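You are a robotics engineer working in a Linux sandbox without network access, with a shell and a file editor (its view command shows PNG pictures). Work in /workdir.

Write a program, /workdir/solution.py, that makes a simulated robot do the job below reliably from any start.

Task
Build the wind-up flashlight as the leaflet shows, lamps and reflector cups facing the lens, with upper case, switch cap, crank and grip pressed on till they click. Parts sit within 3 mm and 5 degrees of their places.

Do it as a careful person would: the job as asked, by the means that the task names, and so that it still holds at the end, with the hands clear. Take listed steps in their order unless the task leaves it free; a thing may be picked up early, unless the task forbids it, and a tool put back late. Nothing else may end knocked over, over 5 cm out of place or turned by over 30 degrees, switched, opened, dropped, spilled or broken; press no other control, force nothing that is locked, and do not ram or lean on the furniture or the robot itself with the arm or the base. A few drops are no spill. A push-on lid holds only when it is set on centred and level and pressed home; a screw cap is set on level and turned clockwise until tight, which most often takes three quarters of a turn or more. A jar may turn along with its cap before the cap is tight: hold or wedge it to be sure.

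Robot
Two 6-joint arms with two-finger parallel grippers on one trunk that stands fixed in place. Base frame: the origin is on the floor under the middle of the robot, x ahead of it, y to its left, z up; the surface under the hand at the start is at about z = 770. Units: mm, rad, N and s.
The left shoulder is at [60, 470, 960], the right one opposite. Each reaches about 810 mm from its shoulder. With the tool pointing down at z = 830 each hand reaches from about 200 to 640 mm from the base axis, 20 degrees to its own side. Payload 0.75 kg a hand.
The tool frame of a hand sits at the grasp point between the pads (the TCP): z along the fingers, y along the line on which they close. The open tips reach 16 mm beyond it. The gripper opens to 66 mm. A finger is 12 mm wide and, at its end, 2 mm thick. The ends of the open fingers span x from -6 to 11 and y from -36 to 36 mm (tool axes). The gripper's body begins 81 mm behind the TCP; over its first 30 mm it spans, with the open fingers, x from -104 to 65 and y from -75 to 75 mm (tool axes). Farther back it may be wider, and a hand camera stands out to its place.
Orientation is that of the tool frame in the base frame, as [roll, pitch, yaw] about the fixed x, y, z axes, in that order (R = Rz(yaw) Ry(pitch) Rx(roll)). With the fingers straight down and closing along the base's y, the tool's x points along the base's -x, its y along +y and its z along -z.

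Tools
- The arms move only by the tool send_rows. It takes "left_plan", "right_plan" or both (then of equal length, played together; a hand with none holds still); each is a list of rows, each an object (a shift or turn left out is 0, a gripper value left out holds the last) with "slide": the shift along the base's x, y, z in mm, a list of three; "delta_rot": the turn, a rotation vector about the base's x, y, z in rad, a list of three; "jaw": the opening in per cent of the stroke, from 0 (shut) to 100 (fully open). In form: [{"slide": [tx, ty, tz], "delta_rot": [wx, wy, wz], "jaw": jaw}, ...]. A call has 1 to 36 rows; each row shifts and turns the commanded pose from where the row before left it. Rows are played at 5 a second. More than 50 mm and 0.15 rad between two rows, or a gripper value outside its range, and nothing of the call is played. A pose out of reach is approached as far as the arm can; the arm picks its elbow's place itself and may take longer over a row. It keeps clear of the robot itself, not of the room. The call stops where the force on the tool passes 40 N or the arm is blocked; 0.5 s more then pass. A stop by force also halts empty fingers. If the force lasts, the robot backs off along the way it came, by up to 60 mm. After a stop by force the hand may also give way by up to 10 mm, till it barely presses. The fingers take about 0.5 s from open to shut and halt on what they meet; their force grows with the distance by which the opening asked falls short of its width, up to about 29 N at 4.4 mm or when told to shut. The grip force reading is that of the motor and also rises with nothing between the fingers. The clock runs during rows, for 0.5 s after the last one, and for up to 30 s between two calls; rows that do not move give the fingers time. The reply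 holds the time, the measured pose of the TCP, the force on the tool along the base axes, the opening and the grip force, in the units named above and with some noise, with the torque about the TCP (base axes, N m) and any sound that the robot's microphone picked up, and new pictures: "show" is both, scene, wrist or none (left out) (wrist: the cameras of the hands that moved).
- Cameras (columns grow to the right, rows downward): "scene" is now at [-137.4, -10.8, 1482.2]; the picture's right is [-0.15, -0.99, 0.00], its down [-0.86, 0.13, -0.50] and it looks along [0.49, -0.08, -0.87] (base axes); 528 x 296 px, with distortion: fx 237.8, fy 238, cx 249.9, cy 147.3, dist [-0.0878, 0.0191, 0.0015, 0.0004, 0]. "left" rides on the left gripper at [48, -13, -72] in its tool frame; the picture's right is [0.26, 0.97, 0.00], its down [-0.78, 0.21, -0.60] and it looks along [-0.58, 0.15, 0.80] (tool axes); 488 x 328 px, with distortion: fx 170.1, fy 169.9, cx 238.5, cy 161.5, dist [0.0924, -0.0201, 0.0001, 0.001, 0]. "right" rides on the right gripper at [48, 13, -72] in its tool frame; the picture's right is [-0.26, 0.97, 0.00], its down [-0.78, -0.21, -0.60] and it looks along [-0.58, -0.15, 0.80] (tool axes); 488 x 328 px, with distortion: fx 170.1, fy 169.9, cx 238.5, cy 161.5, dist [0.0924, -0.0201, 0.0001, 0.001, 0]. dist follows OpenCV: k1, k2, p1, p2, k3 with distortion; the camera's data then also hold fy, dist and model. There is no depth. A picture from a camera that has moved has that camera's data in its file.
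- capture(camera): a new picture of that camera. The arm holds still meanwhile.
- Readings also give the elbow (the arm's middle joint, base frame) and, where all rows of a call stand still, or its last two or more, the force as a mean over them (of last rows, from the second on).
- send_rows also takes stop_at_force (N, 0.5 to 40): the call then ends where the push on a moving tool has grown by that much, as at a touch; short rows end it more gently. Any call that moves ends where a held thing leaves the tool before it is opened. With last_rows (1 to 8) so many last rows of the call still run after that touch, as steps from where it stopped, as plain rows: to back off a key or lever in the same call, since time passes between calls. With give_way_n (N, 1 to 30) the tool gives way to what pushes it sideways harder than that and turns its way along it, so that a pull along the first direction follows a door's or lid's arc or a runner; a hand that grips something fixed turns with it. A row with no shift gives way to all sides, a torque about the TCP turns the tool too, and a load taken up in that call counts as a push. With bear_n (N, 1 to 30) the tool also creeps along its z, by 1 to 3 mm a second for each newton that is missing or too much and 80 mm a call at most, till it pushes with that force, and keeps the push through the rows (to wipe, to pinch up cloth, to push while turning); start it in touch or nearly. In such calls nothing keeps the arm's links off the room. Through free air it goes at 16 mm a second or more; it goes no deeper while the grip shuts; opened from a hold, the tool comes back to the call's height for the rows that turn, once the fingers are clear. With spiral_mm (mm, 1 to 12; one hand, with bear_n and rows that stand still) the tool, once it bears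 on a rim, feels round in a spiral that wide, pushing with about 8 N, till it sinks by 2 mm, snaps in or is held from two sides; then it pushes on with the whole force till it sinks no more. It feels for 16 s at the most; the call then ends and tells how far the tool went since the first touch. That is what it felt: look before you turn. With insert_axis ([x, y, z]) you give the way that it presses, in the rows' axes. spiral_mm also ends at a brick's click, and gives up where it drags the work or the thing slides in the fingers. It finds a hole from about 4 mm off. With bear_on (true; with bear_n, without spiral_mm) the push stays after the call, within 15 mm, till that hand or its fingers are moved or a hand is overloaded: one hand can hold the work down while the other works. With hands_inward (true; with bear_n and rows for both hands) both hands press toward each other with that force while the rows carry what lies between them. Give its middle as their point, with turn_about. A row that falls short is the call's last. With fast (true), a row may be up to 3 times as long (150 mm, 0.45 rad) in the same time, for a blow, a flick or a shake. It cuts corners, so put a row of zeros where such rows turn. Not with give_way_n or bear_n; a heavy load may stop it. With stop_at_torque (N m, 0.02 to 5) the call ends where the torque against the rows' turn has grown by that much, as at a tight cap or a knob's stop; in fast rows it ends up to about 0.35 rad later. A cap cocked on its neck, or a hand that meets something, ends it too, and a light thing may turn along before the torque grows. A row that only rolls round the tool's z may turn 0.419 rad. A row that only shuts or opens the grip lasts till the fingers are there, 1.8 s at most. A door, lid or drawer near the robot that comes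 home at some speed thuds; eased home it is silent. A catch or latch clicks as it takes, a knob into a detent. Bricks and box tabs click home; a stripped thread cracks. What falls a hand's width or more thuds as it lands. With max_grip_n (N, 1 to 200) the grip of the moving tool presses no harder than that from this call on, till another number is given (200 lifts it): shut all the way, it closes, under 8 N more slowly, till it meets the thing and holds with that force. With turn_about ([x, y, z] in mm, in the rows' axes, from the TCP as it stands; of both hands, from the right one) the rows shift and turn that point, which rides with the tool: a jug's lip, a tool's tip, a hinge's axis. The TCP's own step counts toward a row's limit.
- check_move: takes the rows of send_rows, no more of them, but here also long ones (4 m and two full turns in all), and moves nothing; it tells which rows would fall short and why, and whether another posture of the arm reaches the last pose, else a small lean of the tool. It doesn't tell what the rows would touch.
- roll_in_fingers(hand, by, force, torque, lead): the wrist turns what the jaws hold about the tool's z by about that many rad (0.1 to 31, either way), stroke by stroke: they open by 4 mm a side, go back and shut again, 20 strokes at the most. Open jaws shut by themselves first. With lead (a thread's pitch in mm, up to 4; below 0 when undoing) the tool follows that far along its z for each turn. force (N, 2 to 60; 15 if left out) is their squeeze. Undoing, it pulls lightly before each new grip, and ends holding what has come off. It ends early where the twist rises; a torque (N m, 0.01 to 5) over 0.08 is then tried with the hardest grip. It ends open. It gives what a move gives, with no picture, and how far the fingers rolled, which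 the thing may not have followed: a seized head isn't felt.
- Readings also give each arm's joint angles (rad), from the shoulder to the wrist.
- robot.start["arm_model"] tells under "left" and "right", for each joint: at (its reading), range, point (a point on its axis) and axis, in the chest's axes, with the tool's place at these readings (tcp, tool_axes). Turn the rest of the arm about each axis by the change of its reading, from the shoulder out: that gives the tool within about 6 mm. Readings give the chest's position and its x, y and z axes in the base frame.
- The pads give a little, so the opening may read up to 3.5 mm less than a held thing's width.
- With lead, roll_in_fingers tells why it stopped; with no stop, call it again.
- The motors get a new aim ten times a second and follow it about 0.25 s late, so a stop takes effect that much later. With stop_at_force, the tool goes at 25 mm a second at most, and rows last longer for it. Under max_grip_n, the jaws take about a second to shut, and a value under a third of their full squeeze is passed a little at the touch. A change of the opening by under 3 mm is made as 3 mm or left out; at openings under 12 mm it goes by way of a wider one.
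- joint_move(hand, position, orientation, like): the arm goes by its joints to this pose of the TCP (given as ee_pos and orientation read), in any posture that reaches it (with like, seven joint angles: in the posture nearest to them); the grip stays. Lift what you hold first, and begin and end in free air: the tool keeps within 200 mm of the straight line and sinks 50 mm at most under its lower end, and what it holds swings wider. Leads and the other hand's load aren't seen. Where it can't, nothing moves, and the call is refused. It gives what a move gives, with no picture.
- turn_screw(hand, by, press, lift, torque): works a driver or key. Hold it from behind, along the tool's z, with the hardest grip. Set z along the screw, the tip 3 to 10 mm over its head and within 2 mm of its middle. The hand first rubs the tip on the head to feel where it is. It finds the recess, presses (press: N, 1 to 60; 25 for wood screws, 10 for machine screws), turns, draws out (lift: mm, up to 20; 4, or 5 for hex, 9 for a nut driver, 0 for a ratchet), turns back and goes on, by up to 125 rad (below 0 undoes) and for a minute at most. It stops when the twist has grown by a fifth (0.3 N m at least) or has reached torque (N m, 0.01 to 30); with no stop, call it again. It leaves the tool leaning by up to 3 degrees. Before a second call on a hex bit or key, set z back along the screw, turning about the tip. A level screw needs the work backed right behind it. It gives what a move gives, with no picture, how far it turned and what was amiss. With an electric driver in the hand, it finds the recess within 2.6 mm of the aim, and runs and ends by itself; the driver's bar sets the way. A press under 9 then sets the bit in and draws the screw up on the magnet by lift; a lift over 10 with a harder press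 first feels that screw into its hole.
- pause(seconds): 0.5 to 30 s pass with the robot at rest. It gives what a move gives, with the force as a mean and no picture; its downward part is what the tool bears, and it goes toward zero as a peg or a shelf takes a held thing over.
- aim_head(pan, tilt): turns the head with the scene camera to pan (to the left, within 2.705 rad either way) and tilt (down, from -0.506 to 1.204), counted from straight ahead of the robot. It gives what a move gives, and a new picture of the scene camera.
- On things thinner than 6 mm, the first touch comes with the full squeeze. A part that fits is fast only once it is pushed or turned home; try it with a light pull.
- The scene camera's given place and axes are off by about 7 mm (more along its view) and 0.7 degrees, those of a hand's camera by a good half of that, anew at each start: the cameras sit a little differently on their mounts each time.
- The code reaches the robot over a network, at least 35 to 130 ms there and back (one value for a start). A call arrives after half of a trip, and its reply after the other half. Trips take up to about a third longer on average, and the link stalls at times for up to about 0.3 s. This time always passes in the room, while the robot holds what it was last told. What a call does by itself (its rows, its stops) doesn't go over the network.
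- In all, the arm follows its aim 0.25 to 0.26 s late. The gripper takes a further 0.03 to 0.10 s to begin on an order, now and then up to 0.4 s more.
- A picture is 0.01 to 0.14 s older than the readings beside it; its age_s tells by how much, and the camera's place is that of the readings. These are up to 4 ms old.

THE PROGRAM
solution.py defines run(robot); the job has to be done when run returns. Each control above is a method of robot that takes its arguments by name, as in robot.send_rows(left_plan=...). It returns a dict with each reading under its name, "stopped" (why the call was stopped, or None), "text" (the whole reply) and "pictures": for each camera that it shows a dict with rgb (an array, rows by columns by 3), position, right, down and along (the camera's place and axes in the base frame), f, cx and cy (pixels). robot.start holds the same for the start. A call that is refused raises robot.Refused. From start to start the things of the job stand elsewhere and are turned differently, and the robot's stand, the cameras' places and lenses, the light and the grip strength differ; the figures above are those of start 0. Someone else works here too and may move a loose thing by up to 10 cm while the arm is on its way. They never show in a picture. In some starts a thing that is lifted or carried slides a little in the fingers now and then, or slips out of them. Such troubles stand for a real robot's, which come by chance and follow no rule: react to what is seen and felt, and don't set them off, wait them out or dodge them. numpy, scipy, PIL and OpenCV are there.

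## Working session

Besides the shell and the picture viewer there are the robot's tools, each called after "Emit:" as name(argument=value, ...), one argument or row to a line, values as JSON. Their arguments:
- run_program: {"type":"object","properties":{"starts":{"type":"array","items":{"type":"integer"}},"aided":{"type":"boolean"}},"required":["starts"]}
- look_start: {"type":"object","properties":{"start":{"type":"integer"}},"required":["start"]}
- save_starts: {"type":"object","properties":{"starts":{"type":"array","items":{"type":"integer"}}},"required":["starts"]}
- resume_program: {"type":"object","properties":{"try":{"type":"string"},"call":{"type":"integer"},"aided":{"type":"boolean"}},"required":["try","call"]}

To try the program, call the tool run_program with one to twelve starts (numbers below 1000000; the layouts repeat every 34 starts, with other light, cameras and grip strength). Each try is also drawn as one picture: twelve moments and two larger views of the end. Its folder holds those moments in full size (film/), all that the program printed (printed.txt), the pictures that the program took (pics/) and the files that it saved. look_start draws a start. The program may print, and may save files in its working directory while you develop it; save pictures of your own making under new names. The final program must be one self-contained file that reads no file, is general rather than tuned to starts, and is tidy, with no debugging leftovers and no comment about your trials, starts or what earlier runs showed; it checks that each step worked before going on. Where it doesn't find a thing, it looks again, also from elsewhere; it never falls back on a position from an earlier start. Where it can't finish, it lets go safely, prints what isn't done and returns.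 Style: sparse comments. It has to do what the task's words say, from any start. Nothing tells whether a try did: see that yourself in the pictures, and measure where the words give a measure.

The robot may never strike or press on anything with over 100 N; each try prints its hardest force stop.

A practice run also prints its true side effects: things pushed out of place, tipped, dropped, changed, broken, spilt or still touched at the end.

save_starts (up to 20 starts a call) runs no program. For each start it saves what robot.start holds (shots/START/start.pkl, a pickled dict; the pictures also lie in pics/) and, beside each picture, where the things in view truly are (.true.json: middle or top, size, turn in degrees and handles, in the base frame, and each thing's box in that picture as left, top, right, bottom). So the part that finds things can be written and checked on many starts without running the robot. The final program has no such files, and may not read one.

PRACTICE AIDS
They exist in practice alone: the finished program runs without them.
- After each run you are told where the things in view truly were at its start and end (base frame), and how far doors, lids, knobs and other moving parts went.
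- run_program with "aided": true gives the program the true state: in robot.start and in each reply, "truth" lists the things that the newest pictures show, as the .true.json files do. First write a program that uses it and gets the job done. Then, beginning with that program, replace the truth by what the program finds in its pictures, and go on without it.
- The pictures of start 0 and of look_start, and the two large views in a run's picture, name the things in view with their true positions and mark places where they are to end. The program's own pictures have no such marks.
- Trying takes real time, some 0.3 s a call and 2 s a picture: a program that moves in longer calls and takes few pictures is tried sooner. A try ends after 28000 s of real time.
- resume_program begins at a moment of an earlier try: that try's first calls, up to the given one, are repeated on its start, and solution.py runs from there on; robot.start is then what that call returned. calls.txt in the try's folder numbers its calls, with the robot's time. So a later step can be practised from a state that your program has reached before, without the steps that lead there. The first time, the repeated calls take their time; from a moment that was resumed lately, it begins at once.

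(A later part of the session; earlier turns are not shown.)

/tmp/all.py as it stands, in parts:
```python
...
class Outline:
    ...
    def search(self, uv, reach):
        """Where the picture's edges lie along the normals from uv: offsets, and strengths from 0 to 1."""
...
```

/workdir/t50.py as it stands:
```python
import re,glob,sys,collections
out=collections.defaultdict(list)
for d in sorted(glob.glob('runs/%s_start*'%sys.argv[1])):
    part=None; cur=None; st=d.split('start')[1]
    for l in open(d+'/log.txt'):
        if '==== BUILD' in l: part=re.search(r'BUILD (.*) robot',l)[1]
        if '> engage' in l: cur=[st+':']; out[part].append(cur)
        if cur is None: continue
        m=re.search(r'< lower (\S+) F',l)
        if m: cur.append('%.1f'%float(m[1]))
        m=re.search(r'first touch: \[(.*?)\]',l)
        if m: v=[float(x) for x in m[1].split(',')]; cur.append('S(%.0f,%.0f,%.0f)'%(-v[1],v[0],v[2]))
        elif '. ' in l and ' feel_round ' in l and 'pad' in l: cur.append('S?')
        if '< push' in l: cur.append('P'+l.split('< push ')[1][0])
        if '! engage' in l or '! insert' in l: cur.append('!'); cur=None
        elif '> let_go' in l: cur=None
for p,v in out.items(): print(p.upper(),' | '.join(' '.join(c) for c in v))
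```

```bash
cd /workdir; cat src/h_search.py; cat rig.py; cat ed.py; cat t20.py
```

```text
# ---------------------------------------------------------------- finding things

def bench_in(picture):
    """The bench's pose in the base frame from a picture of the head camera, or None."""
    gains = white_balance(picture)
    if gains is None:
        return None
    view, top = View(picture, gains), TABLE_Z + MAT_THICK
    blue = cv2.morphologyEx((view.like(MAT) > 0.4).astype(np.uint8), cv2.MORPH_OPEN, np.ones((3, 3)))
    count, labels, stats, _ = cv2.connectedComponentsWithStats(blue)
    if count < 2:
        return None
    large = 1 + np.flatnonzero(stats[1:, 4] > 0.15 * stats[1:, 4].max())
    hull = cv2.convexHull(np.argwhere(np.isin(labels, large))[:, ::-1])
    orange = (view.like(ORANGE) > 0.4) * cv2.fillConvexPoly(np.zeros_like(blue), hull, 1)
    count, _, stats, centres = cv2.connectedComponentsWithStats(orange)
    middle, size, yaw = cv2.minAreaRect(view.on_plane(hull[:, 0], top)[:, :2].astype(np.float32))
    if count < 2 or not 400 < max(size) < 700:
        return None
    case = view.on_plane(centres[1 + stats[1:, 4].argmax()], top + 10)[:2]
    yaw = (yaw + 90 * (size[1] > size[0])) * DEG
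    if (case - middle) @ [-np.sin(yaw), np.cos(yaw)] < 0:
        yaw += np.pi
    rough = frame(rot(EZ * yaw), (*case, top))
    T = hunt([view], BENCH, rough, spread([12, 12, 6], [0.7, 0.7, 3]), [(TABLE_TOP, rough)], 8).T
    return frame(rot(EZ * heading(T)), (*T[:2, 3], top))


def mat_edge(xy):
    """The distance from a place to the mat's nearest edge, the way out across that edge, and the point on it."""
    inside = np.array([xy[0] - MAT_X[0], MAT_X[1] - xy[0], xy[1] - MAT_Y[0], MAT_Y[1] - xy[1]])
    out = (-EX, EX, -EY, EY)[inside.argmin()]
    return abs(inside.min()), out, xy + out * inside.min()


def set_down(kind, R, xy):
    """The pose in which a part, turned by R and with its middle over xy, touches the ground."""
    T = frame(R, np.r_[xy[:2], 0] - R @ kind.middle)
    X = apply(T, kind.shape.points)
    return shift(z=(ground(X) - X[:, 2]).max()) @ T


def headings(kind, up, step):
    yaws = [0] if kind.spins and abs(up[2]) > 0.99 else np.arange(0, 2 * np.pi - 0.01, step)
    return [rot(EZ * yaw) @ align(up, EZ) for yaw in yaws]


def lies_flat(kind, T):
    return np.ptp(ground(apply(T, kind.shape.points))) == 0


def rest_info(kind, T):
    """What is known of a resting part beforehand: one that straddles the mat's edge may lean."""
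    flat = lies_flat(kind, T)
    return about(spread([6, 6, 0.8 if flat else 3], [1, 1, 12] if flat else [9, 9, 12]), T[:3, :3] @ kind.middle)


def nearest_views(views, point, count):
    """The views that show a point best, from directions that differ."""
    def seen(v):
        uv = v.see(point + np.array([[0, 0, 0], [12, 0, 0], [-12, 0, 0], [0, 12, 0], [0, -12, 0]]))
        return v.shows(uv).all() and not (cast(v.bodies, v.rays(uv))[0] < norm(point - v.pose[:3, 3]) - 15).any()
    left, chosen = [v for v in views if seen(v)], []
    while left and len(chosen) < count:
        def cost(v):
            way = v.pose[:3, 3] - point
            return norm(way) * (1 + sum(np.exp(-angle(way, c.pose[:3, 3] - point) / 0.25) for c in chosen))
        chosen.append(min(left, key=cost))
        left.remove(chosen[-1])
    return chosen


def merit(fit):
    return (fit.support - 0.08) * fit.count ** 0.6


def intrudes(kind, T, others):
    X = apply(T, kind.shape.points[::len(kind.shape.points) // 40])
    near = [(shape, S) for shape, S in others if shape is BENCH or norm(S[:3, 3] - T[:3, 3]) < 90 + 2 * kind.radius]
    return any(shape.distance(apply(inv(S), X)).min() < -1.4 for shape, S in near if shape is not TABLE_TOP)


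def locate(kind, views, centre, others, radius=0.0, keep=8):
    """The best fit of a part that rests somewhere round centre, tried in all its ways of resting."""
    distance, out, edge = mat_edge(centre)
    tilts = [0] + ([12, 24, 36] if kind.spins else [14]) * int(distance < kind.radius + radius)
    guesses = []
    for up in kind.ups:
        for R in headings(kind, up, 2 * np.pi / max(24, int(kind.radius * 1.2))):
            for tilt in tilts if kind.spins and up[2] > 0.99 else tilts[:2]:
                tilted = rot(np.cross(EZ, out) * tilt * DEG) @ R
                places = [centre] if len(tilts) == 1 else [edge + out * kind.radius * k for k in ((0.4,) if tilt else (-1, 1))]
                for T in (set_down(kind, tilted, place) for place in places):
                    guesses.append((0, shift(*(centre - apply(T, kind.middle))[:2]) @ T))
    wide = radius + 5 + 0.35 * kind.radius
    for view, reach, count in zip(views, (wide, 4, 3), (6 * keep, 2 * keep, keep)):
        slid = []
        for total, T in guesses:
            outline, middle = Outline(view, kind.shape, T), apply(T, kind.middle)
            if len(outline.uv) < 9:
                slid.append((total, T))
                continue
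            pixels = reach * view.f / norm(middle - view.pose[:3, 3])
            for score, d in slide(outline, pixels, max(1.2, pixels / 14), 2 if reach == wide else 1):
                S = set_down(kind, T[:3, :3], view.on_plane(view.see(middle) + d, middle[2])) if reach == wide else T
                slid.append((total + score * outline.border.sum() ** 0.3, S))
        slid.sort(key=lambda g: -g[0])
        guesses = list(islice((g for g in slid if reach != wide or not intrudes(kind, g[1], others)), count)) or slid[:count]
    fits = [Fit(views, kind.shape, T, rest_info(kind, T), others, (4, 3, 2, 1.5)) for _, T in guesses[:keep]]
    return polish(kind, views, max(fits, key=merit), others)


def about_middle(kind, T, x):
    return nudge(T @ shift(*kind.middle), x) @ shift(*-kind.middle)


def polish(kind, views, best, others, tries=10):
    """Shakes a fit out of a nearby false minimum."""
    random = np.random.default_rng(0)
    for _ in range(tries):
        tilt = 0 if lies_flat(kind, best.T) else 0.1
        T = about_middle(kind, best.T, random.normal(size=6) * [1.5, 1.5, 0, tilt, tilt, 3 / kind.radius])
        T = set_down(kind, T[:3, :3], apply(T, kind.middle))
        best = max(best, Fit(views, kind.shape, T, rest_info(kind, T), others, (3, 2, 1.5, 1.5)), key=merit)
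    return best


def conviction(fit):
    """A fit's support, weighed by how well the holes and lamps show where it puts them."""
    if not fit.outlines:
        return 1e-6
    marked = np.concatenate([np.isin([o.inner, o.outer], (HOLE, YELLOW)).any(0) for o in fit.outlines])
    return fit.support * (fit.hits[marked].mean() / 0.12 if marked.sum() > 20 else 1) + 1e-6


def right_way_round(kind, views, T, others):
    """The better of the fits of a resting part as it seems to lie and turned round, and how many times better it is."""
    fits = [polish(kind, views, Fit(views, kind.shape, S, rest_info(kind, S), others, (3, 2, 1.5)), others, 4)
            for S in (T, T @ kind.half_turn(kind.wrong))]
    worse, better = sorted(fits, key=conviction)
    return better, conviction(better) / conviction(worse)


class Overview:
    """A level just over the ground as many views show it, and how odd each place of it looks that no known body hides."""
    STEP = 2.0
    x, y = np.meshgrid(np.arange(-366, 366, STEP), np.arange(-196, 96, STEP))
    CELLS = np.dstack([x, y, ground(np.dstack([x, y]))])

    def __init__(self, views, bodies, height=0.0):
        on_mat = self.CELLS[..., 2] == 0
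        tones, weights = map(np.array, zip(*[self.laid_flat(view, bodies, height) for view in views]))
        seen = np.minimum(weights.sum(0) / 0.1, 1)
        weights /= weights.sum(0) + 1e-6
        order = np.argsort(tones, 0)
        below = np.cumsum(np.take_along_axis(np.broadcast_to(weights[..., None], tones.shape), order, 0), 0) < 0.5
        self.tones = np.take_along_axis(np.take_along_axis(tones, order, 0), below[:-1].sum(0)[None], 0)[0]
        colour = self.tones[..., 1:].copy()
        mat, table = np.array(LOOKS[MAT][:2]), np.array(LOOKS[TABLE][:2])
        mixed = colour - table - np.clip((colour - table) @ (mat - table) / norm(mat - table) ** 2, 0, 1.1)[..., None] * (mat - table)
        band = 9 + 2 * int(height / 4)
        border = cv2.morphologyEx(on_mat.astype(np.uint8), cv2.MORPH_GRADIENT, np.ones((band, band))) > 0
        for area, plain in (on_mat, mat), (~on_mat, table):
            colour[area] -= plain + self.blur(np.clip(colour - plain, -0.06, 0.06), 25, (area & ~border) * seen)[area]
        colour[border] = mixed[border]
        tint = (self.blur(colour, 2, seen) ** 2).sum(-1) / np.where(on_mat | border, 0.12, 0.07) ** 2
        light = tones[..., 0]
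        detail = sum(w * np.minimum(np.abs(v - self.blur(v, 4, w > 0)) / 0.25, 1) for v, w in zip(light, weights))
        detail = self.blur(detail, 3, ~border * (self.y > TABLE_EDGE + 7) * seen)
        self.odd = np.clip(tint / (1 + tint) + 2 * np.maximum(detail - 0.15, 0), 0, 1) * seen * (self.y > TABLE_EDGE + 1)

    def blur(self, image, mm, weight):
        weight = np.float32(weight).reshape(weight.shape + (1,) * (image.ndim - 2))
        total, count = (cv2.GaussianBlur(np.float32(a), (0, 0), mm / self.STEP) for a in (image * weight, weight))
        return total / (count.reshape(weight.shape) + 1e-5)

    def laid_flat(self, view, bodies, height):
        free, to_cam = view.inside.astype(np.uint8), inv(view.pose)
        for shape, T in view.bodies + [(shape, to_cam @ T) for shape, T in bodies + [(BENCH, I4)]]:
            for piece in shape.pieces:
                P = apply(T, corners_of(piece))
                if piece['stuff'] != MAT and P[:, 2].min() > 1:
                    cv2.fillConvexPoly(free, cv2.convexHull(np.clip(view.pixel(P), -5000, 5000).astype(np.int32)), 0)
        X = self.CELLS + height * EZ
        P = apply(to_cam, X)
        uv, far = view.pixel(P).astype(np.float32), np.linalg.norm(P, axis=-1)
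        weight = (200 / np.maximum(far, 150)) ** 4 * (view.pose[2, 3] - X[..., 2]) / far * (P[..., 2] > 20)
        weight *= np.where(ground(view.on_plane(uv, 0)) == self.CELLS[..., 2], 1, 0.02 + (height > 0))
        weight *= cv2.remap(cv2.erode(free, np.ones((7, 7))), uv, None, cv2.INTER_NEAREST)
        return cv2.remap(view.tones, uv, None, cv2.INTER_LINEAR), weight.astype(np.float32)

    def blobs(self):
        """Masks of the odd places, with how odd they are at least."""
        blobs, taken = [], np.zeros(self.odd.shape, bool)
        for level in 0.8, 0.55:
            solid = (self.odd > level).astype(np.uint8)
            solid -= cv2.morphologyEx(solid, cv2.MORPH_OPEN, np.ones((1, 65))) * (self.CELLS[..., 2] < 0)
            thick = cv2.morphologyEx(solid, cv2.MORPH_OPEN, cv2.getStructuringElement(cv2.MORPH_ELLIPSE, (5, 5)))
            solid = cv2.morphologyEx(thick, cv2.MORPH_CLOSE, np.ones((7, 7)))
            count, labels = cv2.connectedComponents(solid)
            blobs += [(labels == k, level) for k in range(1, count) if taken[labels == k].mean() < 0.6]
            taken |= solid > 0
        return blobs

    def spots(self, kind):
        """Odd places, each with a cost for how little its size and colour suit a kind."""
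        colour, (small, middle, large) = likeness(self.tones, kind.colour), np.sort(kind.size)
        for mask, level in self.blobs():
            whole, own = self.CELLS[mask], self.CELLS[mask & (colour > 0.3)]
            for cells in [whole] + [own] * (8 < len(own) < 0.6 * len(whole)):
                centre, size, _ = cv2.minAreaRect(np.float32(cells[:, :2]))
                area = len(cells) * self.STEP ** 2
                cost = (np.log((max(size) + self.STEP) / (large + 5)) / 0.35) ** 2
                cost += (np.log(area / np.clip(area, 0.8 * small * large, 1.5 * middle * large + 200)) / 0.5) ** 2
                cost += 10 * (0.8 - level) + 3 * (centre[1] < MAT_Y[0]) + 5 * (centre[1] > 82) + 1.5 * (cells is own)
                yield cost - 2 * np.log(0.03 + colour[mask].sum() / len(cells)), np.r_[centre, whole[:, 2].max() + small / 2]


def candidates(kind, views, bodies):
    """The places where the views may show a part of this kind, the likeliest first."""
    heights = [0] + [30] * (kind.colour in (MIRROR, GLASS))
    spots = []
    for cost, spot in sorted((s for h in heights for s in Overview(views, bodies, h).spots(kind)), key=lambda s: s[0]):
        if cost < 16 and all(norm(spot - other) > 10 for other in spots):
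            spots.append(spot)
    return spots


def find(kind, views, bodies):
    """The best fit of a kind among its likeliest places, or None."""
    best, worth = None, 0.9 * kind.plain
    for rank, spot in enumerate(candidates(kind, views, bodies)[:4]):
        nearest = nearest_views(views, spot, 3)
        if nearest and worth < 1.4 * kind.plain:
            fit = locate(kind, nearest, spot, [(BENCH, I4), (TABLE_TOP, I4)] + bodies, 12)
            if fit.support * 0.9 ** rank > worth and not intrudes(kind, fit.T, bodies):
                best, worth = fit, fit.support * 0.9 ** rank
    return best
import os; os.environ['OMP_NUM_THREADS']='1'; os.environ['OPENBLAS_NUM_THREADS']='1'
import dev, functools, traceback, resource
from dev import *
cv2.setNumThreads(1)
class G: f=None; depth=0; ims=[]; b=None; robot=None; part=None; low=[]; shots=[]; t0=time.time(); L=None
def log(*a):
    if G.f is None: G.f=open('log.txt','a')
    print('%4d '%(G.robot.n if G.robot else 0)+' '*G.depth+' '.join(str(x) for x in a),file=G.f,flush=True)
def f1(v,d=1): return ','.join('%.*f'%(d,x) for x in np.ravel(v))
def pstr(p):
    if p.pose is None: return p.name+'@None'
    return '%s@%s t%.0f'%(p.name,f1(p.centre),angle(p.pose[:3,2],EZ)/DEG)
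class Count:
    def __init__(s,r,n=0):
        s.r=r; s.n=n; s.start=r.start; s.Refused=r.Refused; s.truth={}
        if n: s.start={**r.start,'pictures':pickle.load(open('/workdir/shots/0/start.pkl','rb'))['pictures']}
    def __getattr__(s,k):
        f=getattr(s.r,k)
        def g(*a,**kw):
            s.n+=1; r=f(*a,**kw)
            pickle.dump((s.n,k,kw,{x:y for x,y in r.items() if x not in('pictures','truth','text')},'out of reach' in r['text']),open('sends.pkl','ab'))
            if r.get('truth') and r.get('pictures'):
                s.truth={}
                for t in r['truth']: s.truth.setdefault(t['name'],[]).append(t)
            return r
        return g
def true_of(p):
    l=G.robot.truth.get(TNAME.get(p.name),[])
    if not l or G.L is None: return ''
    B=inv(case_of(G.L)); ref=p.centre if p.pose is not None else np.zeros(3)
    t=min(l,key=lambda t:norm(apply(B,t['centre'])-ref))
    return ' TRUE %s t%s y%s'%(f1(apply(B,t['centre'])),t.get('tilt'),t.get('yaw'))
def show(v):
    if isinstance(v,Part): return pstr(v)
    if isinstance(v,Arm): return v.name
    if isinstance(v,np.ndarray) and v.shape==(4,4): return 'T(%s l%.0f)'%(f1(v[:3,3]),min(angle(v[:3,2],EZ),angle(v[:3,2],-EZ))/DEG)
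    if isinstance(v,np.ndarray) and v.size<=6: return f1(v)
    if isinstance(v,(bool,np.bool_)): return str(v)
    if isinstance(v,(float,int)): return '%.2f'%v
    if isinstance(v,Fit): return 'fit(%.2f n%d %s)'%(v.support,v.count,show(v.T))
    if v is None: return '-'
    return '.'
def traced(cls,name,after=None):
    f=getattr(cls,name)
    @functools.wraps(f)
    def g(self,*a,**k):
        log('>',name,*[show(v) for v in a]); G.depth+=1
        try: r=f(self,*a,**k)
        except Exception as e:
            G.depth-=1; log('!',name,repr(e)[:200]); raise
        G.depth-=1
        if r is not None and show(r)!='.' or after: log('<',name,show(r),after(self,*a) if after else '')
        return r
    setattr(cls,name,g)
def state(self,p,*a): return pstr(p)+true_of(p)+(' mis '+f1(p.misplacement()) if p.is_on_case() else '')
for n in 'calibrate survey close_views grasp carry let_go put_down insert engage press move make_room review swing_crank rest_crank withdraw in_hand'.split(): traced(Builder,n)
for n in 'track inspect seek'.split(): traced(Builder,n,state)
traced(Builder,'take_stock',lambda s,*a:'\n'+'\n'.join('        '+pstr(p)+'   was '+(f1(true_part(G.L,p.name)[0]) if G.L is not None and true_part(G.L,p.name)[0] is not None else '?') for p in s.parts))
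for n in 'push feel_round'.split(): traced(Arm,n)
traced(Arm,'lower',lambda s,*a:'F%.0f'%s.force)
traced(Arm,'find_fingers')
_send=Arm.send
def send(self,steps,*a,**o):
    try: return _send(self,steps,*a,**o)
    finally:
        r=self.reply; txt=' | '.join(l[:160] for l in r['text'].split('\n') if l and not l.startswith(('left_','right_','time','chest','head pan','truth','left joints','right joints','stops so far')))
        fr=sys._getframe(1); names=[]
        while fr.f_code.co_filename.endswith('f_arm.py'): names.append(fr.f_code.co_name); fr=fr.f_back
        log('  .',self.name[0],names[-1] if names else '',len(steps),'pad',f1(apply(self.pose,PAD)),'w%.1f'%self.width,'F'+f1(r[self.name+'_contact_force'],0),txt,('STOP '+r['stopped']) if r['stopped'] else '')
Arm.send=send
def picture(part,fit,view,tag):
    w=max(70,part.kind.radius*2.6*view.f/norm(view.pose[:3,3]-apply(fit.T,part.kind.middle)))
    G.ims.append(overlay(view,[(part.kind.shape,fit.T)],view.see(apply(fit.T,part.kind.middle)),(w,w),160/w,'%d %s %.2f'%(G.robot.n,tag[:6],fit.support),gamma=.75))
    k=(len(G.ims)-1)//60; sheet(G.ims[k*60:],10,'ov%d.png'%k)
    if len(G.ims)%60==0: G.ims[:]=[None]*len(G.ims)
def owner(shape):
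    ps=[p for p in G.b.kit.values() if p.kind.shape is shape]
    return ps[0] if ps else None
_hunt=dev.hunt
def hunt(views,shape,T,info,*a,**k):
    fit=_hunt(views,shape,T,info,*a,**k); p=G.b and owner(shape)
    fr=sys._getframe(1)
    while fr.f_code.co_name in('fit','<listcomp>'): fr=fr.f_back
    c=fr.f_code.co_name
    if p:
        log('  ~',c,p.name,'sup %.2f/%.2f n%d'%(fit.support,p.kind.plain,fit.count),'d',f1(gap(fit.T@shift(*p.kind.middle),T@shift(*p.kind.middle))*U),'at',f1(apply(fit.T,p.kind.middle)),'t%.1f'%(angle(fit.T[:3,2],EZ)/DEG),true_of(G.part) if G.part and G.part.kind is p.kind else '')
        if p.kind is not LOWER_CASE and c!='take_stock': picture(p,fit,views[0],c)
    else: log('  ~',c,'score %.2f'%fit.score,f1(gap(fit.T,T)*U))
    return fit
dev.hunt=hunt
def fitted(name):
    f=getattr(dev,name)
    def g(kind,views,*a,**k):
        r=f(kind,views,*a,**k); fit=r[0] if isinstance(r,tuple) else r; p=owner(kind.shape)
        log('  ~',name,p.name,'none' if fit is None else 'sup %.2f/%.2f n%d at %s t%.0f'%(fit.support,kind.plain,fit.count,f1(apply(fit.T,kind.middle)),angle(fit.T[:3,2],EZ)/DEG),'margin %.2f'%r[1] if isinstance(r,tuple) else '')
        if fit is not None and sys._getframe(1).f_code.co_name=='inspect': picture(p,fit,views[0],name)
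        return r
    setattr(dev,name,g)
for n in 'locate right_way_round find'.split(): fitted(n)
_pv=Builder.place_view
def place_view(self,arm,shot,*a,**k):
    v,s=_pv(self,arm,shot,*a,**k)
    if G.keep:
        pic={**shot[0],'rgb':None}
        pickle.dump(dict(n=G.robot.n,arm=arm.name,shot=(pic,*shot[1:]),png=cv2.imencode('.png',np.asarray(shot[0]['rgb']))[1],pose=v.pose,tool=arm.calibration.tool(shot[1]),mount=arm.mount,gains=arm.gains,score=s,truth=G.robot.truth,parts=[(p.pose,p.built) for p in self.kit.values()],held=self.held and (self.held[0].name,*self.held[1:])),open('views.pkl','ab'))
    return v,s
G.keep=True
_lo=Builder.loosen
def loosen(self,mm):
    if mm>2: log('LOOSEN',mm)
    _lo(self,mm)
Builder.loosen=loosen
Builder.place_view=place_view
def save(b,name):
    st=dict(calls=G.robot.n,L=G.L,parts=[(p.pose,p.built,p.snapped,p.felt) for p in b.kit.values()],active=b.active and b.active.name,arms=[{k:v for k,v in a.__dict__.items() if k not in('robot','calibration','slack','reply')}|dict(cal=a.calibration.__dict__,slack=a.slack.__dict__) for a in b.arms])
    pickle.dump(st,open(name+'.pkl','wb')); log('SAVED',name,G.robot.n)
def load(b,st):
    for p,s in zip(b.kit.values(),st['parts']): p.pose,p.built,p.snapped,p.felt=(*s,False)[:4]
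    for a,d in zip(b.arms,st['arms']):
        a.calibration.__dict__.update(d.pop('cal')); a.slack.__dict__.update(d.pop('slack')); a.__dict__.update(d)
        if a.name==st['active']: b.active=a
_build=Builder.build
def build(self,part):
    save(self,'s%d'%self.parts.index(part)); G.part=part; n=G.robot.n
    log('==== BUILD',part.name,'robot time %.0f'%self.active.time,'real %.0f'%(time.time()-G.t0),'cpu %.0f'%time.process_time(),'MB',resource.getrusage(0).ru_maxrss//1024)
    _build(self,part); log('==== DONE',state(self,part)); G.summary.append('%s:%d'%(part.name.replace(' ','')[:4],G.robot.n-n))
G.summary=[]
Builder.build=build
_rest=Builder.rest_crank
def rest_crank(self): save(self,'s13'); G.part=self.kit['crank']; _rest(self)
Builder.rest_crank=rest_crank
_init=Builder.__init__
def init(self,robot): _init(self,robot); G.b=self
Builder.__init__=init
def _print(*a): log('PRINT',*a); print(*[str(x)[:100] for x in a])
dev.print=_print
def start(robot):
    G.robot=Count(robot)
    if robot.start.get('truth'): G.L=int(truth_of(robot))
    else:
        d=os.getcwd().split('start')[-1].split('/')[0]
        G.L=int(d)%34 if d.isdigit() else None
    log('layout',G.L,os.getcwd())
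    try: dev.run(G.robot)
    except Exception: log(traceback.format_exc()); print(traceback.format_exc()[-600:])
    print(' '.join(G.summary),'calls',G.robot.n,'real %.0f cpu %.0f'%(time.time()-G.t0,time.process_time()))
def resume(robot,fn,body=None):
    st=pickle.load(open(fn,'rb')); G.robot=Count(robot,st['calls']); G.L=st['L']; b=Builder(G.robot); load(b,st)
    try:
        if body: body(b)
        else:
            for p in b.parts:
                if not p.built:
                    if p.kind is UPPER_CASE: b.review()
                    b.build(p)
            b.rest_crank()
    except Exception: log(traceback.format_exc()); print(traceback.format_exc()[-600:])
    b.withdraw()
    print(' '.join(G.summary),'calls',G.robot.n,'real %.0f cpu %.0f'%(time.time()-G.t0,time.process_time()))
def views_of(run):
    f=open('/workdir/runs/%s/views.pkl'%run,'rb'); out=[]
    while True:
        try: out.append(pickle.load(f))
        except EOFError: return out
def view_from(e):
    v=View({**e['shot'][0],'rgb':cv2.imdecode(e['png'],1)},e['gains']); v.pose=e['pose']; v.bodies=[(Shape(fingers(e['shot'][2]),50),inv(e['mount']))]; return v
def sub(fn, old, new, n=1):
    fn='/workdir/'+fn; s=open(fn).read(); assert s.count(old)>=1, (fn, old[:60]); assert n!=1 or s.count(old)==1,(fn,old[:60],s.count(old)); open(fn,'w').write(s.replace(old,new))
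def between(fn, a, b, new):
    fn='/workdir/'+fn; s=open(fn).read(); i=s.index(a); j=s.index(b,i+1) if b else len(s); open(fn,'w').write(s[:i]+new+s[j:])
from dev import *
class FakeArm:
    def __init__(s,side,B): s.side=side; s.calibration=Calibration(side); s.calibration.room=inv(B); s.name='LR'[side>0]
def rough_pose(L,n,k):
    c,t=true_part(L,n)
    if c is None: return None
    yaw=(t['yaw']+90)*DEG; tilt=t['tilt']
    if tilt>160: up=k.ups[-1] if k is CRANK else -EZ
    elif tilt>70: up=k.ups[1]
    else: up=k.ups[0]
    R=rot(EZ*yaw)@align(up,EZ)
    if 10<tilt<70: R=rot(np.cross(EZ,mat_edge(c)[1])*tilt*DEG)@R
    return set_down(k,R,c)
if __name__=='__main__':
  for L in sys.argv[1].split(',') if sys.argv[1]!='all' else range(34):
    B=case_of(int(L)); arms=[FakeArm(-1,B),FakeArm(1,B)]; K=kit(); P=list(K.values())[1:]; out=[]; t0=time.time()
    for p in P: p.pose=rough_pose(L,p.name,p.kind)
    for p in P:
        if p.pose is None or len(sys.argv)>2 and p.name not in sys.argv[2]: p.pose=p.seat; continue
        ter=Terrain([(BENCH,I4)]+[(o.kind.shape,o.pose) for o in P if o is not p and o.pose is not None]); txt=[]
        for leg in range(4):
            m=plan(arms,p,seats(p),ter)
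            if m is None: txt.append('FAIL'); break
            a,g,T0,T1,last=m; G=p.kind.grasps[g]; l0,l1=(angle((T@G)[:3,2],-EZ)/DEG for T in(T0,T1))
            txt.append('%s%.0f/%.0f'%(arms[a].name,l0,l1)+('w%.0f'%p.kind.widths[g] if len(set(p.kind.widths))>1 else '')+('^' if last and T1[2,3]-p.seat[2,3]>1 and T1[2,2]>0 else '')); p.pose=T1
            if last: break
        p.pose=p.seat; out.append(p.name.replace(' ','')[:4]+':'+'>'.join(txt))
    crank,grip=K['crank'],K['grip']; ter=Terrain([(BENCH,I4)]+[(o.kind.shape,o.pose) for o in P[:-1]])
    for a0 in -.5,.5:
        crank.pose=crank.seat@turn(EZ*a0)@turn(EY*-9*DEG); grip.pose=grip.seat; ter=Terrain([(BENCH,I4)]+[(o.kind.shape,o.pose) for o in P[:-1]])
        level = frame(rot(EZ * heading(crank.pose)), crank.seat[:3, 3]); path = [level @ turn(EZ * a) for a in np.linspace(0, -a0, 4)]
        motions = np.array(path + [path[-1] @ turn(-3 * DEG * EY)]) @ inv(crank.pose)
        try: k,g,T=plan_stroke(arms,grip,motions,ter); out.append('%s%.0f'%(arms[k].name,angle((T@GRIP.grasps[g])[:3,2],-EZ)/DEG))
        except Trouble: out.append('NOSTROKE')
    print(L,' '.join(out),'%.0fs'%(time.time()-t0),flush=True)
```

```bash
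cd /workdir; cp -r src src_035b; cat > t51.py <<'E'
import sys,re,glob,collections
seat={'dynamo':(-52,0,15.5),'first cell':(34.1,15.2,14),'second cell':(34.1,-15.2,14),'small gear':(-32,0,26.1),'middle gear':(-8,0,28.8),'drive gear':(18.1,0,39),'lamp board':(50.3,0,19),'reflector':(60.8,0,19),'lens':(71.25,0,19)}
out=collections.defaultdict(list)
for d in sorted(glob.glob('runs/%s_start*'%sys.argv[1])):
    cur=[]
    for l in open(d+'/log.txt'):
        if '> track' in l: cur=[]
        m=re.search(r'~ track (.*?) sup ([\d.]+)/([\d.]+) n(\d+) d (\S+)',l)
        if m: cur.append('%.2f'%(float(m[2])/float(m[3])))
        m=re.search(r'^\s*(\d+)\s+< track (\w+) (.*?)@(\S+) t(\d+)(?: TRUE (\S+) t(\S+))?.*?(?:mis (\S+))?$',l)
        if m and m[3] in seat:
            off=''
            if m[6]:
                t=[float(x) for x in m[6].split(',')]; off='%.0f,%.0f,%.0f'%tuple(a-b for a,b in zip(t,seat[m[3]]))
            out[m[3]].append('%s:%s[%s]%s%s'%(d[-2:],m[1],'/'.join(cur),off if off.replace('-','')!='0,0,0' else '','' if m[2]=='True' else ' NO'))
for k,v in out.items():
    if len(sys.argv)<3 or k in sys.argv[2]: print(k,' '.join(v))
E
python t51.py 035 "lamp board,reflector,lens,small gear,dynamo"; python t50.py 035 | cut -c1-400
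```

```text
dynamo 34:87[1.14/1.19] 34:537[1.57/1.71]1,0,0 41:85[1.19/1.24] 43:89[1.48/1.48] 46:94[1.29/1.29] 46:630[1.29/1.52] 49:92[0.86/0.86]-1,0,0 49:605[1.48/1.57]1,0,0 55:96[1.38/1.43] 58:90[1.24/1.19]-1,0,0 58:495[1.43/1.67] 63:94[1.14/1.19]0,1,0 64:87[1.33/1.33]1,0,0 64:501[1.38/1.62]0,1,0 66:92[1.38/1.43] 66:602[1.67/1.76]1,0,0
small gear 34:230[1.42/1.46]1,1,-0 34:537[1.46/1.46]1,0,-0 43:235[1.42/1.42] 46:286[1.62/1.62]0,-1,-0 46:630[1.19/1.19] 49:247[1.15/1.19]-1,-1,-0 49:605[1.38/1.38]1,0,-0 55:323[1.38/1.35]1,0,-0 58:233[1.38/1.38]1,0,-0 58:495[1.12/1.15] 63:243[1.12/1.12]1,1,-0 64:225[1.42/1.46]1,0,-0 64:501[1.31/1.35]0,1,-0 66:288[1.27/1.35]1,0,-0 66:602[1.46/1.46]1,0,-0
lamp board 34:380[0.87/1.00]1,-1,0 34:545[1.13/1.27]1,0,0 43:397[1.00/1.07]-0,-1,0 46:485[1.20/1.27]-0,-1,0 46:637[1.60/1.73]-1,0,0 49:405[0.13/0.27/1.07]14,-1,-2 49:422[1.40/1.33]14,-1,-2 49:441[1.20/1.27]14,-1,-2 49:490[1.00/1.27]-1,-1,0 49:613[1.13/1.27]1,-1,0 55:475[0.27/0.40/0.73]-5,1,5 NO 55:489[0.27/0.40/0.60]-5,1,5 NO 58:386[1.20/1.27] 58:502[1.80/1.87]-0,1,0 63:397[1.13/1.20]1,-1,0 64:372[0.87/0.93] 64:509[1.33/1.40]-1,0,0 66:451[1.13/1.33]-1,2,0 66:609[1.87/1.47]1,0,0
reflector 34:469[0.88/0.91]1,1,0 34:545[0.69/0.72]0,-2,0 43:499[0.34/0.41/0.41]-1,2,0 NO 46:573[0.69/0.66]-1,1,0 46:637[0.78/0.78]-1,1,0 49:548[0.62/0.66/0.66] 49:613[0.94/0.91]0,-1,0 58:442[0.69/0.72]-1,-1,0 58:502[0.88/1.00]-1,1,0 63:450[0.78/0.81]0,-1,0 64:441[0.62/0.62/0.41]-1,0,0 64:509[0.94/0.91]-1,0,0 66:542[0.84/0.84] 66:609[0.47/0.66]
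lens 34:530[0.55/0.73/0.73]1,-2,0 34:545[0.55/0.73]1,-2,0 46:623[0.85/0.85]-0,1,0 46:637[0.91/0.88]-0,1,0 49:599[0.61/0.73/0.76]1,-1,0 49:613[0.82/0.79]1,-1,0 58:488[0.64/0.91]-1,2,0 58:502[0.88/0.85]-1,2,0 63:511[0.27/0.52/0.64]-0,-1,8 NO 64:494[0.64/0.79/0.73]-1,1,0 64:509[0.94/0.97]-1,1,0 66:595[1.00/1.24]-0,-1,0 66:609[0.67/0.73]-0,-1,0
DYNAMO 34: 0.7 | 41: -0.1 | 43: 0.3 | 46: 0.1 | 49: -0.1 | 55: 4.0 S(5,-4,-3) 1.3 | 58: 0.3 | 63: 0.3 | 64: -0.1 | 66: 0.1
FIRST CELL 34: -0.1 | 41: 0.3 | 43: -0.3 | 46: 0.3 | 49: 0.3 | 55: 0.2 | 58: 0.2 | 63: 0.4 | 64: -0.4 | 66: 3.6 S(-4,-4,-5)
SECOND CELL 34: 0.3 | 43: 3.2 S(-1,0,-4) | 46: 0.3 | 49: 1.3 | 55: 0.1 | 58: -0.1 | 63: 0.2 | 64: -0.5 | 66: 2.8 -0.1
SMALL GEAR 34: 1.1 | 43: 0.8 | 46: 0.2 | 49: 0.1 | 55: 9.1 S(-2,-1,-8) | 58: 0.7 | 63: 0.0 | 64: 0.3 | 66: 0.3
MIDDLE GEAR 34: -0.3 | 43: -0.2 | 46: 0.4 | 49: -0.5 | 55: 0.4 | 58: 9.1 S(-2,-1,-8) | 63: -0.8 | 64: -0.7 | 66: 9.3 S(3,-1,-8)
DRIVE GEAR 34: -0.0 | 43: 9.2 S(-0,-2,-8) | 46: 7.8 S(3,-1,-8) | 49: 0.3 | 55: 9.0 S(1,-1,-8) | 58: -0.5 | 63: -0.1 | 64: 8.9 S(-1,0,-8) | 66: -0.1
LAMP BOARD 34: 0.6 | 43: 0.4 | 46: -0.3 | 49: 0.3 | 49: 9.2 | 55: 15.7 S(-8,3,-11) 4.6 | 58: -0.1 | 63: 7.0 | 64: 1.2 | 66: 13.9 S(-0,1,-14)
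REFLECTOR 34: 9.8 9.7 | 43: 15.2 S(-2,1,-13) 2.3 | 46: 16.4 S(-1,-2,-16) | 49: 7.3 7.4 | 58: 1.4 | 63: 8.2 | 64: 15.5 S(1,-1,-13) 2.3 | 66: 16.7 S(3,-2,-16)
LENS 34: 10.4 S(2,-1,-1) 9.9 | 46: 8.1 | 49: 8.2 | 58: 14.1 S(0,0,-12) | 63: 6.3 | 64: 14.4 S(-0,0,-8) | 66: 5.6
UPPER CASE 34: 9.2 9.2 PF | 34: 2.3 PT | 46: 1.5 PT | 49: 8.8 8.8 PF | 58: 1.0 PT | 64: 1.1 PT | 66: 10.7 S(-3,2,-1) 9.8 PF
SWITCH CAP 34: 1.3 PT | 46: 1.2 PT | 49: 1.2 PT | 58: 1.4 PT | 64: 1.7 PT | 66: 1.6 PT
CRANK 34: 9.3 S(-1,-1,-8) PT | 46: 0.6 PT | 49: 1.5 PT | 58: 0.3 PT | 64: 1.0 PT | 66: 3.2 3.4 PT
GRIP 34: 0.2 | 46: 1.5 PT | 49: -1.3 PF | 58: 0.7 PT | 64: 0.4 PT | 66: 7.4 S(-1,-2,-6) PT
```

```bash
cd /workdir; cat > t52.py <<'E'
import sys,re,glob,collections
for d in sorted(glob.glob('runs/%s_start*'%sys.argv[1])):
    cur=[]; w=''; n=0
    for l in open(d+'/log.txt'):
        m=re.search(r'> grasp \w+ .* ([\d.]+)$',l)
        if m: w=m[1]
        if '> in_hand' in l: cur=[]
        m=re.search(r'^\s*(\d+)\s+~ in_hand (.*?) sup ([\d.]+)/([\d.]+) n(\d+) d (\S+) at (\S+) t(\S+)(?:  TRUE (\S+) t(\S+) y(\S+))?',l)
        if m: cur.append(m)
        m=re.search(r'< in_hand ([\d.]+)',l)
        if m and len(cur)==2:
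            n+=1
            a,b=cur
            if float(b[3])>1.2*float(a[3])+0.01: print(d[-2:],a[1],a[2],'w',w,'sup',a[3],b[3],'/',a[4],'n',a[5],b[5],'d',b[6],'tilt',a[8],b[8],'true',a[10],'slid',m[1],'| err still',a[9] and ','.join('%.0f'%(float(x)-float(y)) for x,y in zip(a[7].split(','),a[9].split(','))),'slid',a[9] and ','.join('%.0f'%(float(x)-float(y)) for x,y in zip(b[7].split(','),a[9].split(','))))
    print(d[-2:],n,'looks')
E
python t52.py 035
```

```text
34 110 first cell w . sup 0.16 0.21 / 0.15 n 41 41 d -0.0,0.7,-0.4,2.0,0.1,-0.0 tilt 0.2 2.2 true 0 slid 0.02 | err still 1,0,-0 slid 1,1,-1
34 153 first cell w . sup 0.18 0.25 / 0.15 n 36 36 d -0.1,0.6,-0.2,0.1,0.1,0.0 tilt 0.2 0.1 true 0 slid 0.16 | err still 1,-31,29 slid 0,-31,29
34 253 middle gear w 11.60 sup 0.22 0.28 / 0.15 n 102 100 d 0.2,0.0,1.2,0.3,-1.3,0.0 tilt 0.6 1.7 true 1 slid 0.20 | err still -2,0,-1 slid -2,0,0
34 688 switch cap w . sup 0.17 0.24 / 0.15 n 38 36 d -0.3,0.3,0.6,1.7,1.9,0.1 tilt 0.3 2.9 true 2 slid 0.14 | err still 0,0,-1 slid -0,0,-0
34 690 switch cap w . sup 0.17 0.24 / 0.15 n 38 36 d -0.3,0.3,0.3,1.3,1.5,0.1 tilt 0.2 2.2 true 2 slid 0.66 | err still -0,-0,-1 slid -0,-0,-1
34 32 looks
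41 65 dynamo w 8.60 sup 0.16 0.21 / 0.21 n 94 90 d 0.5,0.6,0.3,1.8,-1.5,-0.0 tilt 0.6 2.9 true 4 slid 0.12 | err still 0,0,-1 slid 1,1,-0
41 108 first cell w . sup 0.08 0.23 / 0.15 n 69 72 d -0.4,-0.2,-1.4,0.4,1.0,-0.8 tilt 0.0 1.1 true 2 slid 1.49 | err still 1,2,1 slid 1,2,-0
41 4 looks
43 160 first cell w . sup 0.09 0.20 / 0.15 n 33 31 d -0.0,0.8,0.2,1.9,0.1,0.0 tilt 0.3 1.8 true 0 slid 1.11 | err still 3,-31,28 slid 3,-30,28
43 263 middle gear w 11.60 sup 0.20 0.26 / 0.15 n 94 92 d -0.3,0.1,1.3,-0.5,-1.4,0.0 tilt 0.0 1.5 true 1 slid 0.05 | err still 0,1,-0 slid 0,1,1
43 315 drive gear w 9.00 sup 0.10 0.24 / 0.15 n 131 131 d -0.3,-1.7,0.0,-3.7,0.6,0.1 tilt 0.3 3.7 true 4 slid 2.87 | err still 1,1,1 slid 0,-0,2
43 464 reflector w . sup 0.13 0.23 / 0.32 n 304 260 d -1.4,0.1,0.8,0.5,6.3,1.1 tilt 3.1 6.7 true 1 slid 3.81 | err still -1,-0,1 slid -1,-0,2
43 16 looks
46 116 first cell w . sup 0.08 0.13 / 0.15 n 58 56 d 0.1,0.8,0.9,-0.9,0.2,-0.0 tilt 0.3 0.7 true 1 slid 0.05 | err still -1,-0,-0 slid -0,0,1
46 118 first cell w . sup 0.14 0.18 / 0.15 n 57 57 d 0.2,0.8,0.1,3.2,-0.5,0.0 tilt 0.1 3.2 true 1 slid 0.04 | err still 0,-0,0 slid 0,0,0
46 167 first cell w . sup 0.23 0.31 / 0.15 n 54 53 d 1.2,0.9,-1.1,2.5,-3.1,0.1 tilt 0.2 4.0 true 0 slid 0.20 | err still -88,-120,20 slid -87,-119,19
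46 214 first cell w . sup 0.04 0.22 / 0.15 n 49 46 d -0.4,1.9,0.4,2.9,0.5,-0.0 tilt 0.5 3.0 true 0 slid 2.57 | err still 1,-30,25 slid 1,-28,25
46 457 lamp board w 3.00 sup 0.28 0.37 / 0.15 n 84 82 d -0.0,1.0,0.4,-0.8,0.0,-0.1 tilt 0.6 1.1 true 0 slid 0.29 | err still 1,-0,-1 slid 1,1,-1
46 459 lamp board w 3.00 sup 0.24 0.31 / 0.15 n 85 82 d 0.0,0.9,0.4,-0.4,-0.2,0.2 tilt 0.2 0.3 true 0 slid 0.21 | err still 0,-0,-1 slid 0,0,-1
46 553 reflector w . sup 0.14 0.38 / 0.32 n 199 75 d -0.0,0.0,-0.2,-0.0,0.2,-0.1 tilt 0.1 0.1 true 1 slid 0.27 | err still -0,0,1 slid -1,0,0
46 34 looks
49 116 first cell w . sup 0.08 0.13 / 0.15 n 57 56 d 0.1,0.8,0.0,2.8,-0.5,-0.0 tilt 0.2 3.0 true 0 slid 1.37 | err still 1,0,-0 slid 1,1,-0
49 165 first cell w . sup 0.06 0.12 / 0.15 n 33 35 d -0.0,0.5,-0.4,-1.6,-0.0,0.0 tilt 0.2 1.8 true 0 slid 0.79 | err still 2,-30,29 slid 2,-30,29
49 223 small gear w 11.60 sup 0.23 0.30 / 0.26 n 105 107 d -0.7,-0.9,1.8,-1.1,0.8,0.1 tilt 0.4 1.1 true 1 slid 0.17 | err still 0,1,0 slid -1,0,2
49 325 drive gear w 9.00 sup 0.12 0.16 / 0.15 n 123 128 d -0.5,-0.5,1.2,0.1,-0.0,-0.1 tilt 0.4 0.6 true 0 slid 0.09 | err still -0,-0,0 slid -1,-1,1
49 375 lamp board w 48.00 sup 0.09 0.15 / 0.15 n 162 106 d -1.9,0.0,-0.2,0.1,7.2,0.2 tilt 0.2 7.0 true 0 slid 3.25 | err still 0,0,0 slid -2,0,-0
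49 378 lamp board w 48.00 sup 0.20 0.26 / 0.15 n 118 93 d 0.1,-0.0,-0.1,-0.0,0.2,-0.0 tilt 0.1 0.1 true 8 slid 0.09 | err still -2,0,-0 slid -2,0,-0
49 798 crank w 4.00 sup 0.10 0.23 / 0.24 n 231 237 d -2.7,-0.2,-0.9,-0.7,4.0,-1.8 tilt 9.3 10.5 true 9 slid 3.65 | err still 2,-1,1 slid -0,-1,0
49 1258 grip w 14.60 sup 0.14 0.31 / 0.18 n 43 44 d -0.4,-0.1,0.8,0.2,-0.3,0.0 tilt 2.0 2.1 true 2 slid 0.95 | err still 0,-1,-0 slid -0,-1,1
49 30 looks
55 67 dynamo w 24.00 sup 0.08 0.27 / 0.21 n 118 117 d 0.7,-0.0,-1.3,-0.1,-0.8,0.0 tilt 0.2 0.8 true 4 slid 1.47 | err still -0,-0,1 slid 0,-0,-0
55 162 first cell w . sup 0.10 0.20 / 0.15 n 40 40 d -0.0,0.9,-0.2,2.4,-0.0,-0.0 tilt 0.5 2.2 true 0 slid 1.32 | err still 1,-0,-0 slid 1,1,-0
55 247 first cell w . sup 0.05 0.21 / 0.15 n 33 31 d -0.1,0.7,0.0,2.3,0.4,0.0 tilt 0.8 1.7 true 0 slid 1.16 | err still 1,-30,23 slid 1,-30,23
55 296 small gear w 11.60 sup 0.21 0.28 / 0.26 n 107 108 d -1.2,-0.7,0.5,-0.7,1.2,0.0 tilt 0.2 1.6 true 0 slid 0.17 | err still -0,0,1 slid -2,-0,1
55 298 small gear w 11.60 sup 0.18 0.26 / 0.26 n 107 108 d -0.7,-0.4,0.1,-2.3,4.2,-0.1 tilt 0.5 4.4 true 0 slid 1.94 | err still -1,0,0 slid -1,-0,0
55 352 middle gear w 11.60 sup 0.22 0.28 / 0.15 n 117 119 d 0.7,-0.8,1.4,-0.8,-0.7,-0.0 tilt 0.3 1.2 true 1 slid 0.17 | err still -0,-0,0 slid 0,-1,2
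55 354 middle gear w 11.60 sup 0.23 0.29 / 0.15 n 118 119 d 0.6,-0.8,1.3,-0.2,-0.2,-0.0 tilt 0.0 0.4 true 1 slid 0.08 | err still -1,0,-0 slid -0,-1,1
55 406 drive gear w 9.00 sup 0.08 0.14 / 0.15 n 124 120 d 0.8,-0.9,0.4,-1.4,-1.4,0.1 tilt 0.5 2.5 true 1 slid 1.64 | err still -0,0,0 slid 0,-1,1
55 19 looks
58 256 middle gear w 11.60 sup 0.19 0.28 / 0.15 n 108 109 d -1.0,-0.8,1.7,-0.6,0.9,-0.0 tilt 0.2 1.2 true 0 slid 2.18 | err still -0,-0,-0 slid -2,-1,2
58 306 drive gear w 9.00 sup 0.13 0.17 / 0.15 n 108 109 d -0.2,-0.0,0.6,-1.5,2.0,-0.1 tilt 0.3 2.2 true 1 slid 0.06 | err still 0,0,-1 slid 0,0,-1
58 466 lens w 3.00 sup 0.17 0.23 / 0.33 n 69 62 d 0.0,0.6,0.0,0.2,-0.2,-0.0 tilt 0.3 0.4 true 0 slid 0.04 | err still 0,-0,0 slid 0,0,0
58 530 upper case w . sup 0.16 0.32 / 0.18 n 314 323 d 0.1,0.2,-5.4,-0.0,-1.9,0.0 tilt 2.4 1.5 true 1 slid 7.88 | err still 0,-1,6 slid 0,-0,0
58 794 grip w 14.60 sup 0.24 0.38 / 0.18 n 61 58 d 0.0,-0.1,-1.1,-0.3,0.0,0.1 tilt 1.6 1.6 true 0 slid 1.14 | err still -0,-0,1 slid -0,-0,0
58 30 looks
63 217 small gear w 11.60 sup 0.13 0.17 / 0.26 n 85 88 d 0.3,0.7,-0.4,1.7,-0.7,0.1 tilt 0.6 2.2 true 1 slid 0.09 | err still -1,-1,0 slid -0,-0,-0
63 324 drive gear w 9.00 sup 0.19 0.24 / 0.15 n 117 115 d -0.9,-1.0,1.1,-1.4,1.3,-0.1 tilt 0.6 1.4 true 1 slid 0.07 | err still -0,-0,-1 slid -1,-1,0
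63 18 looks
64 111 first cell w . sup 0.15 0.22 / 0.15 n 41 41 d -0.0,0.6,0.1,2.3,0.1,-0.0 tilt 0.3 2.2 true 0 slid 1.08 | err still -0,0,-1 slid -0,1,-1
64 161 first cell w . sup 0.14 0.22 / 0.15 n 32 32 d -0.0,0.6,-0.1,2.0,0.1,0.0 tilt 0.8 2.1 true 0 slid 0.92 | err still 0,-29,29 slid 0,-28,29
64 248 middle gear w 11.60 sup 0.23 0.31 / 0.15 n 110 108 d -0.5,-0.4,1.4,-0.6,0.9,-0.0 tilt 0.2 1.2 true 0 slid 0.05 | err still -1,0,-0 slid -1,-0,1
64 291 drive gear w 9.00 sup 0.11 0.17 / 0.15 n 121 124 d -0.5,-0.5,1.2,-2.1,2.1,-0.1 tilt 0.6 2.5 true 1 slid 2.53 | err still -0,0,0 slid -1,-0,2
64 598 switch cap w . sup 0.19 0.24 / 0.15 n 37 37 d -0.5,0.3,0.2,1.1,1.8,-0.0 tilt 0.2 2.1 true 1 slid 0.16 | err still 1,-1,0 slid 1,-0,0
64 656 crank w 5.60 sup 0.20 0.30 / 0.24 n 100 97 d 0.4,-0.2,0.6,-0.5,-0.5,-0.0 tilt 89.7 89.8 true 89 slid 0.91 | err still 0,-1,0 slid 0,-1,1
64 30 looks
66 68 dynamo w 8.60 sup 0.14 0.25 / 0.21 n 88 82 d 0.6,0.9,0.4,1.2,-0.8,-0.2 tilt 0.3 1.7 true 0 slid 1.55 | err still 0,0,-1 slid 1,1,-1
66 115 first cell w . sup 0.11 0.17 / 0.15 n 65 63 d -0.0,-0.0,0.9,-1.8,1.6,-0.1 tilt 0.4 2.1 true 1 slid 1.16 | err still -0,0,-0 slid -0,0,0
66 202 first cell w . sup 0.13 0.24 / 0.15 n 61 58 d 0.0,1.3,-0.2,3.5,-0.1,-0.0 tilt 0.4 3.5 true 0 slid 1.85 | err still 3,-30,23 slid 3,-28,23
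66 256 small gear w 11.60 sup 0.24 0.31 / 0.26 n 107 112 d -1.0,-0.9,1.1,-1.3,1.3,0.2 tilt 0.0 1.8 true 0 slid 0.07 | err still -0,0,0 slid -1,-1,2
66 378 drive gear w 9.00 sup 0.18 0.23 / 0.15 n 125 127 d 0.9,-0.6,1.1,-0.7,-1.4,0.4 tilt 0.6 1.9 true 1 slid 0.06 | err still -1,1,-0 slid 0,-0,1
66 1006 grip w 14.60 sup 0.21 0.34 / 0.18 n 55 56 d -0.3,-0.5,0.1,-6.6,3.5,0.2 tilt 1.2 8.1 true 6 slid 1.99 | err still 1,1,1 slid 0,0,1
66 36 looks
```

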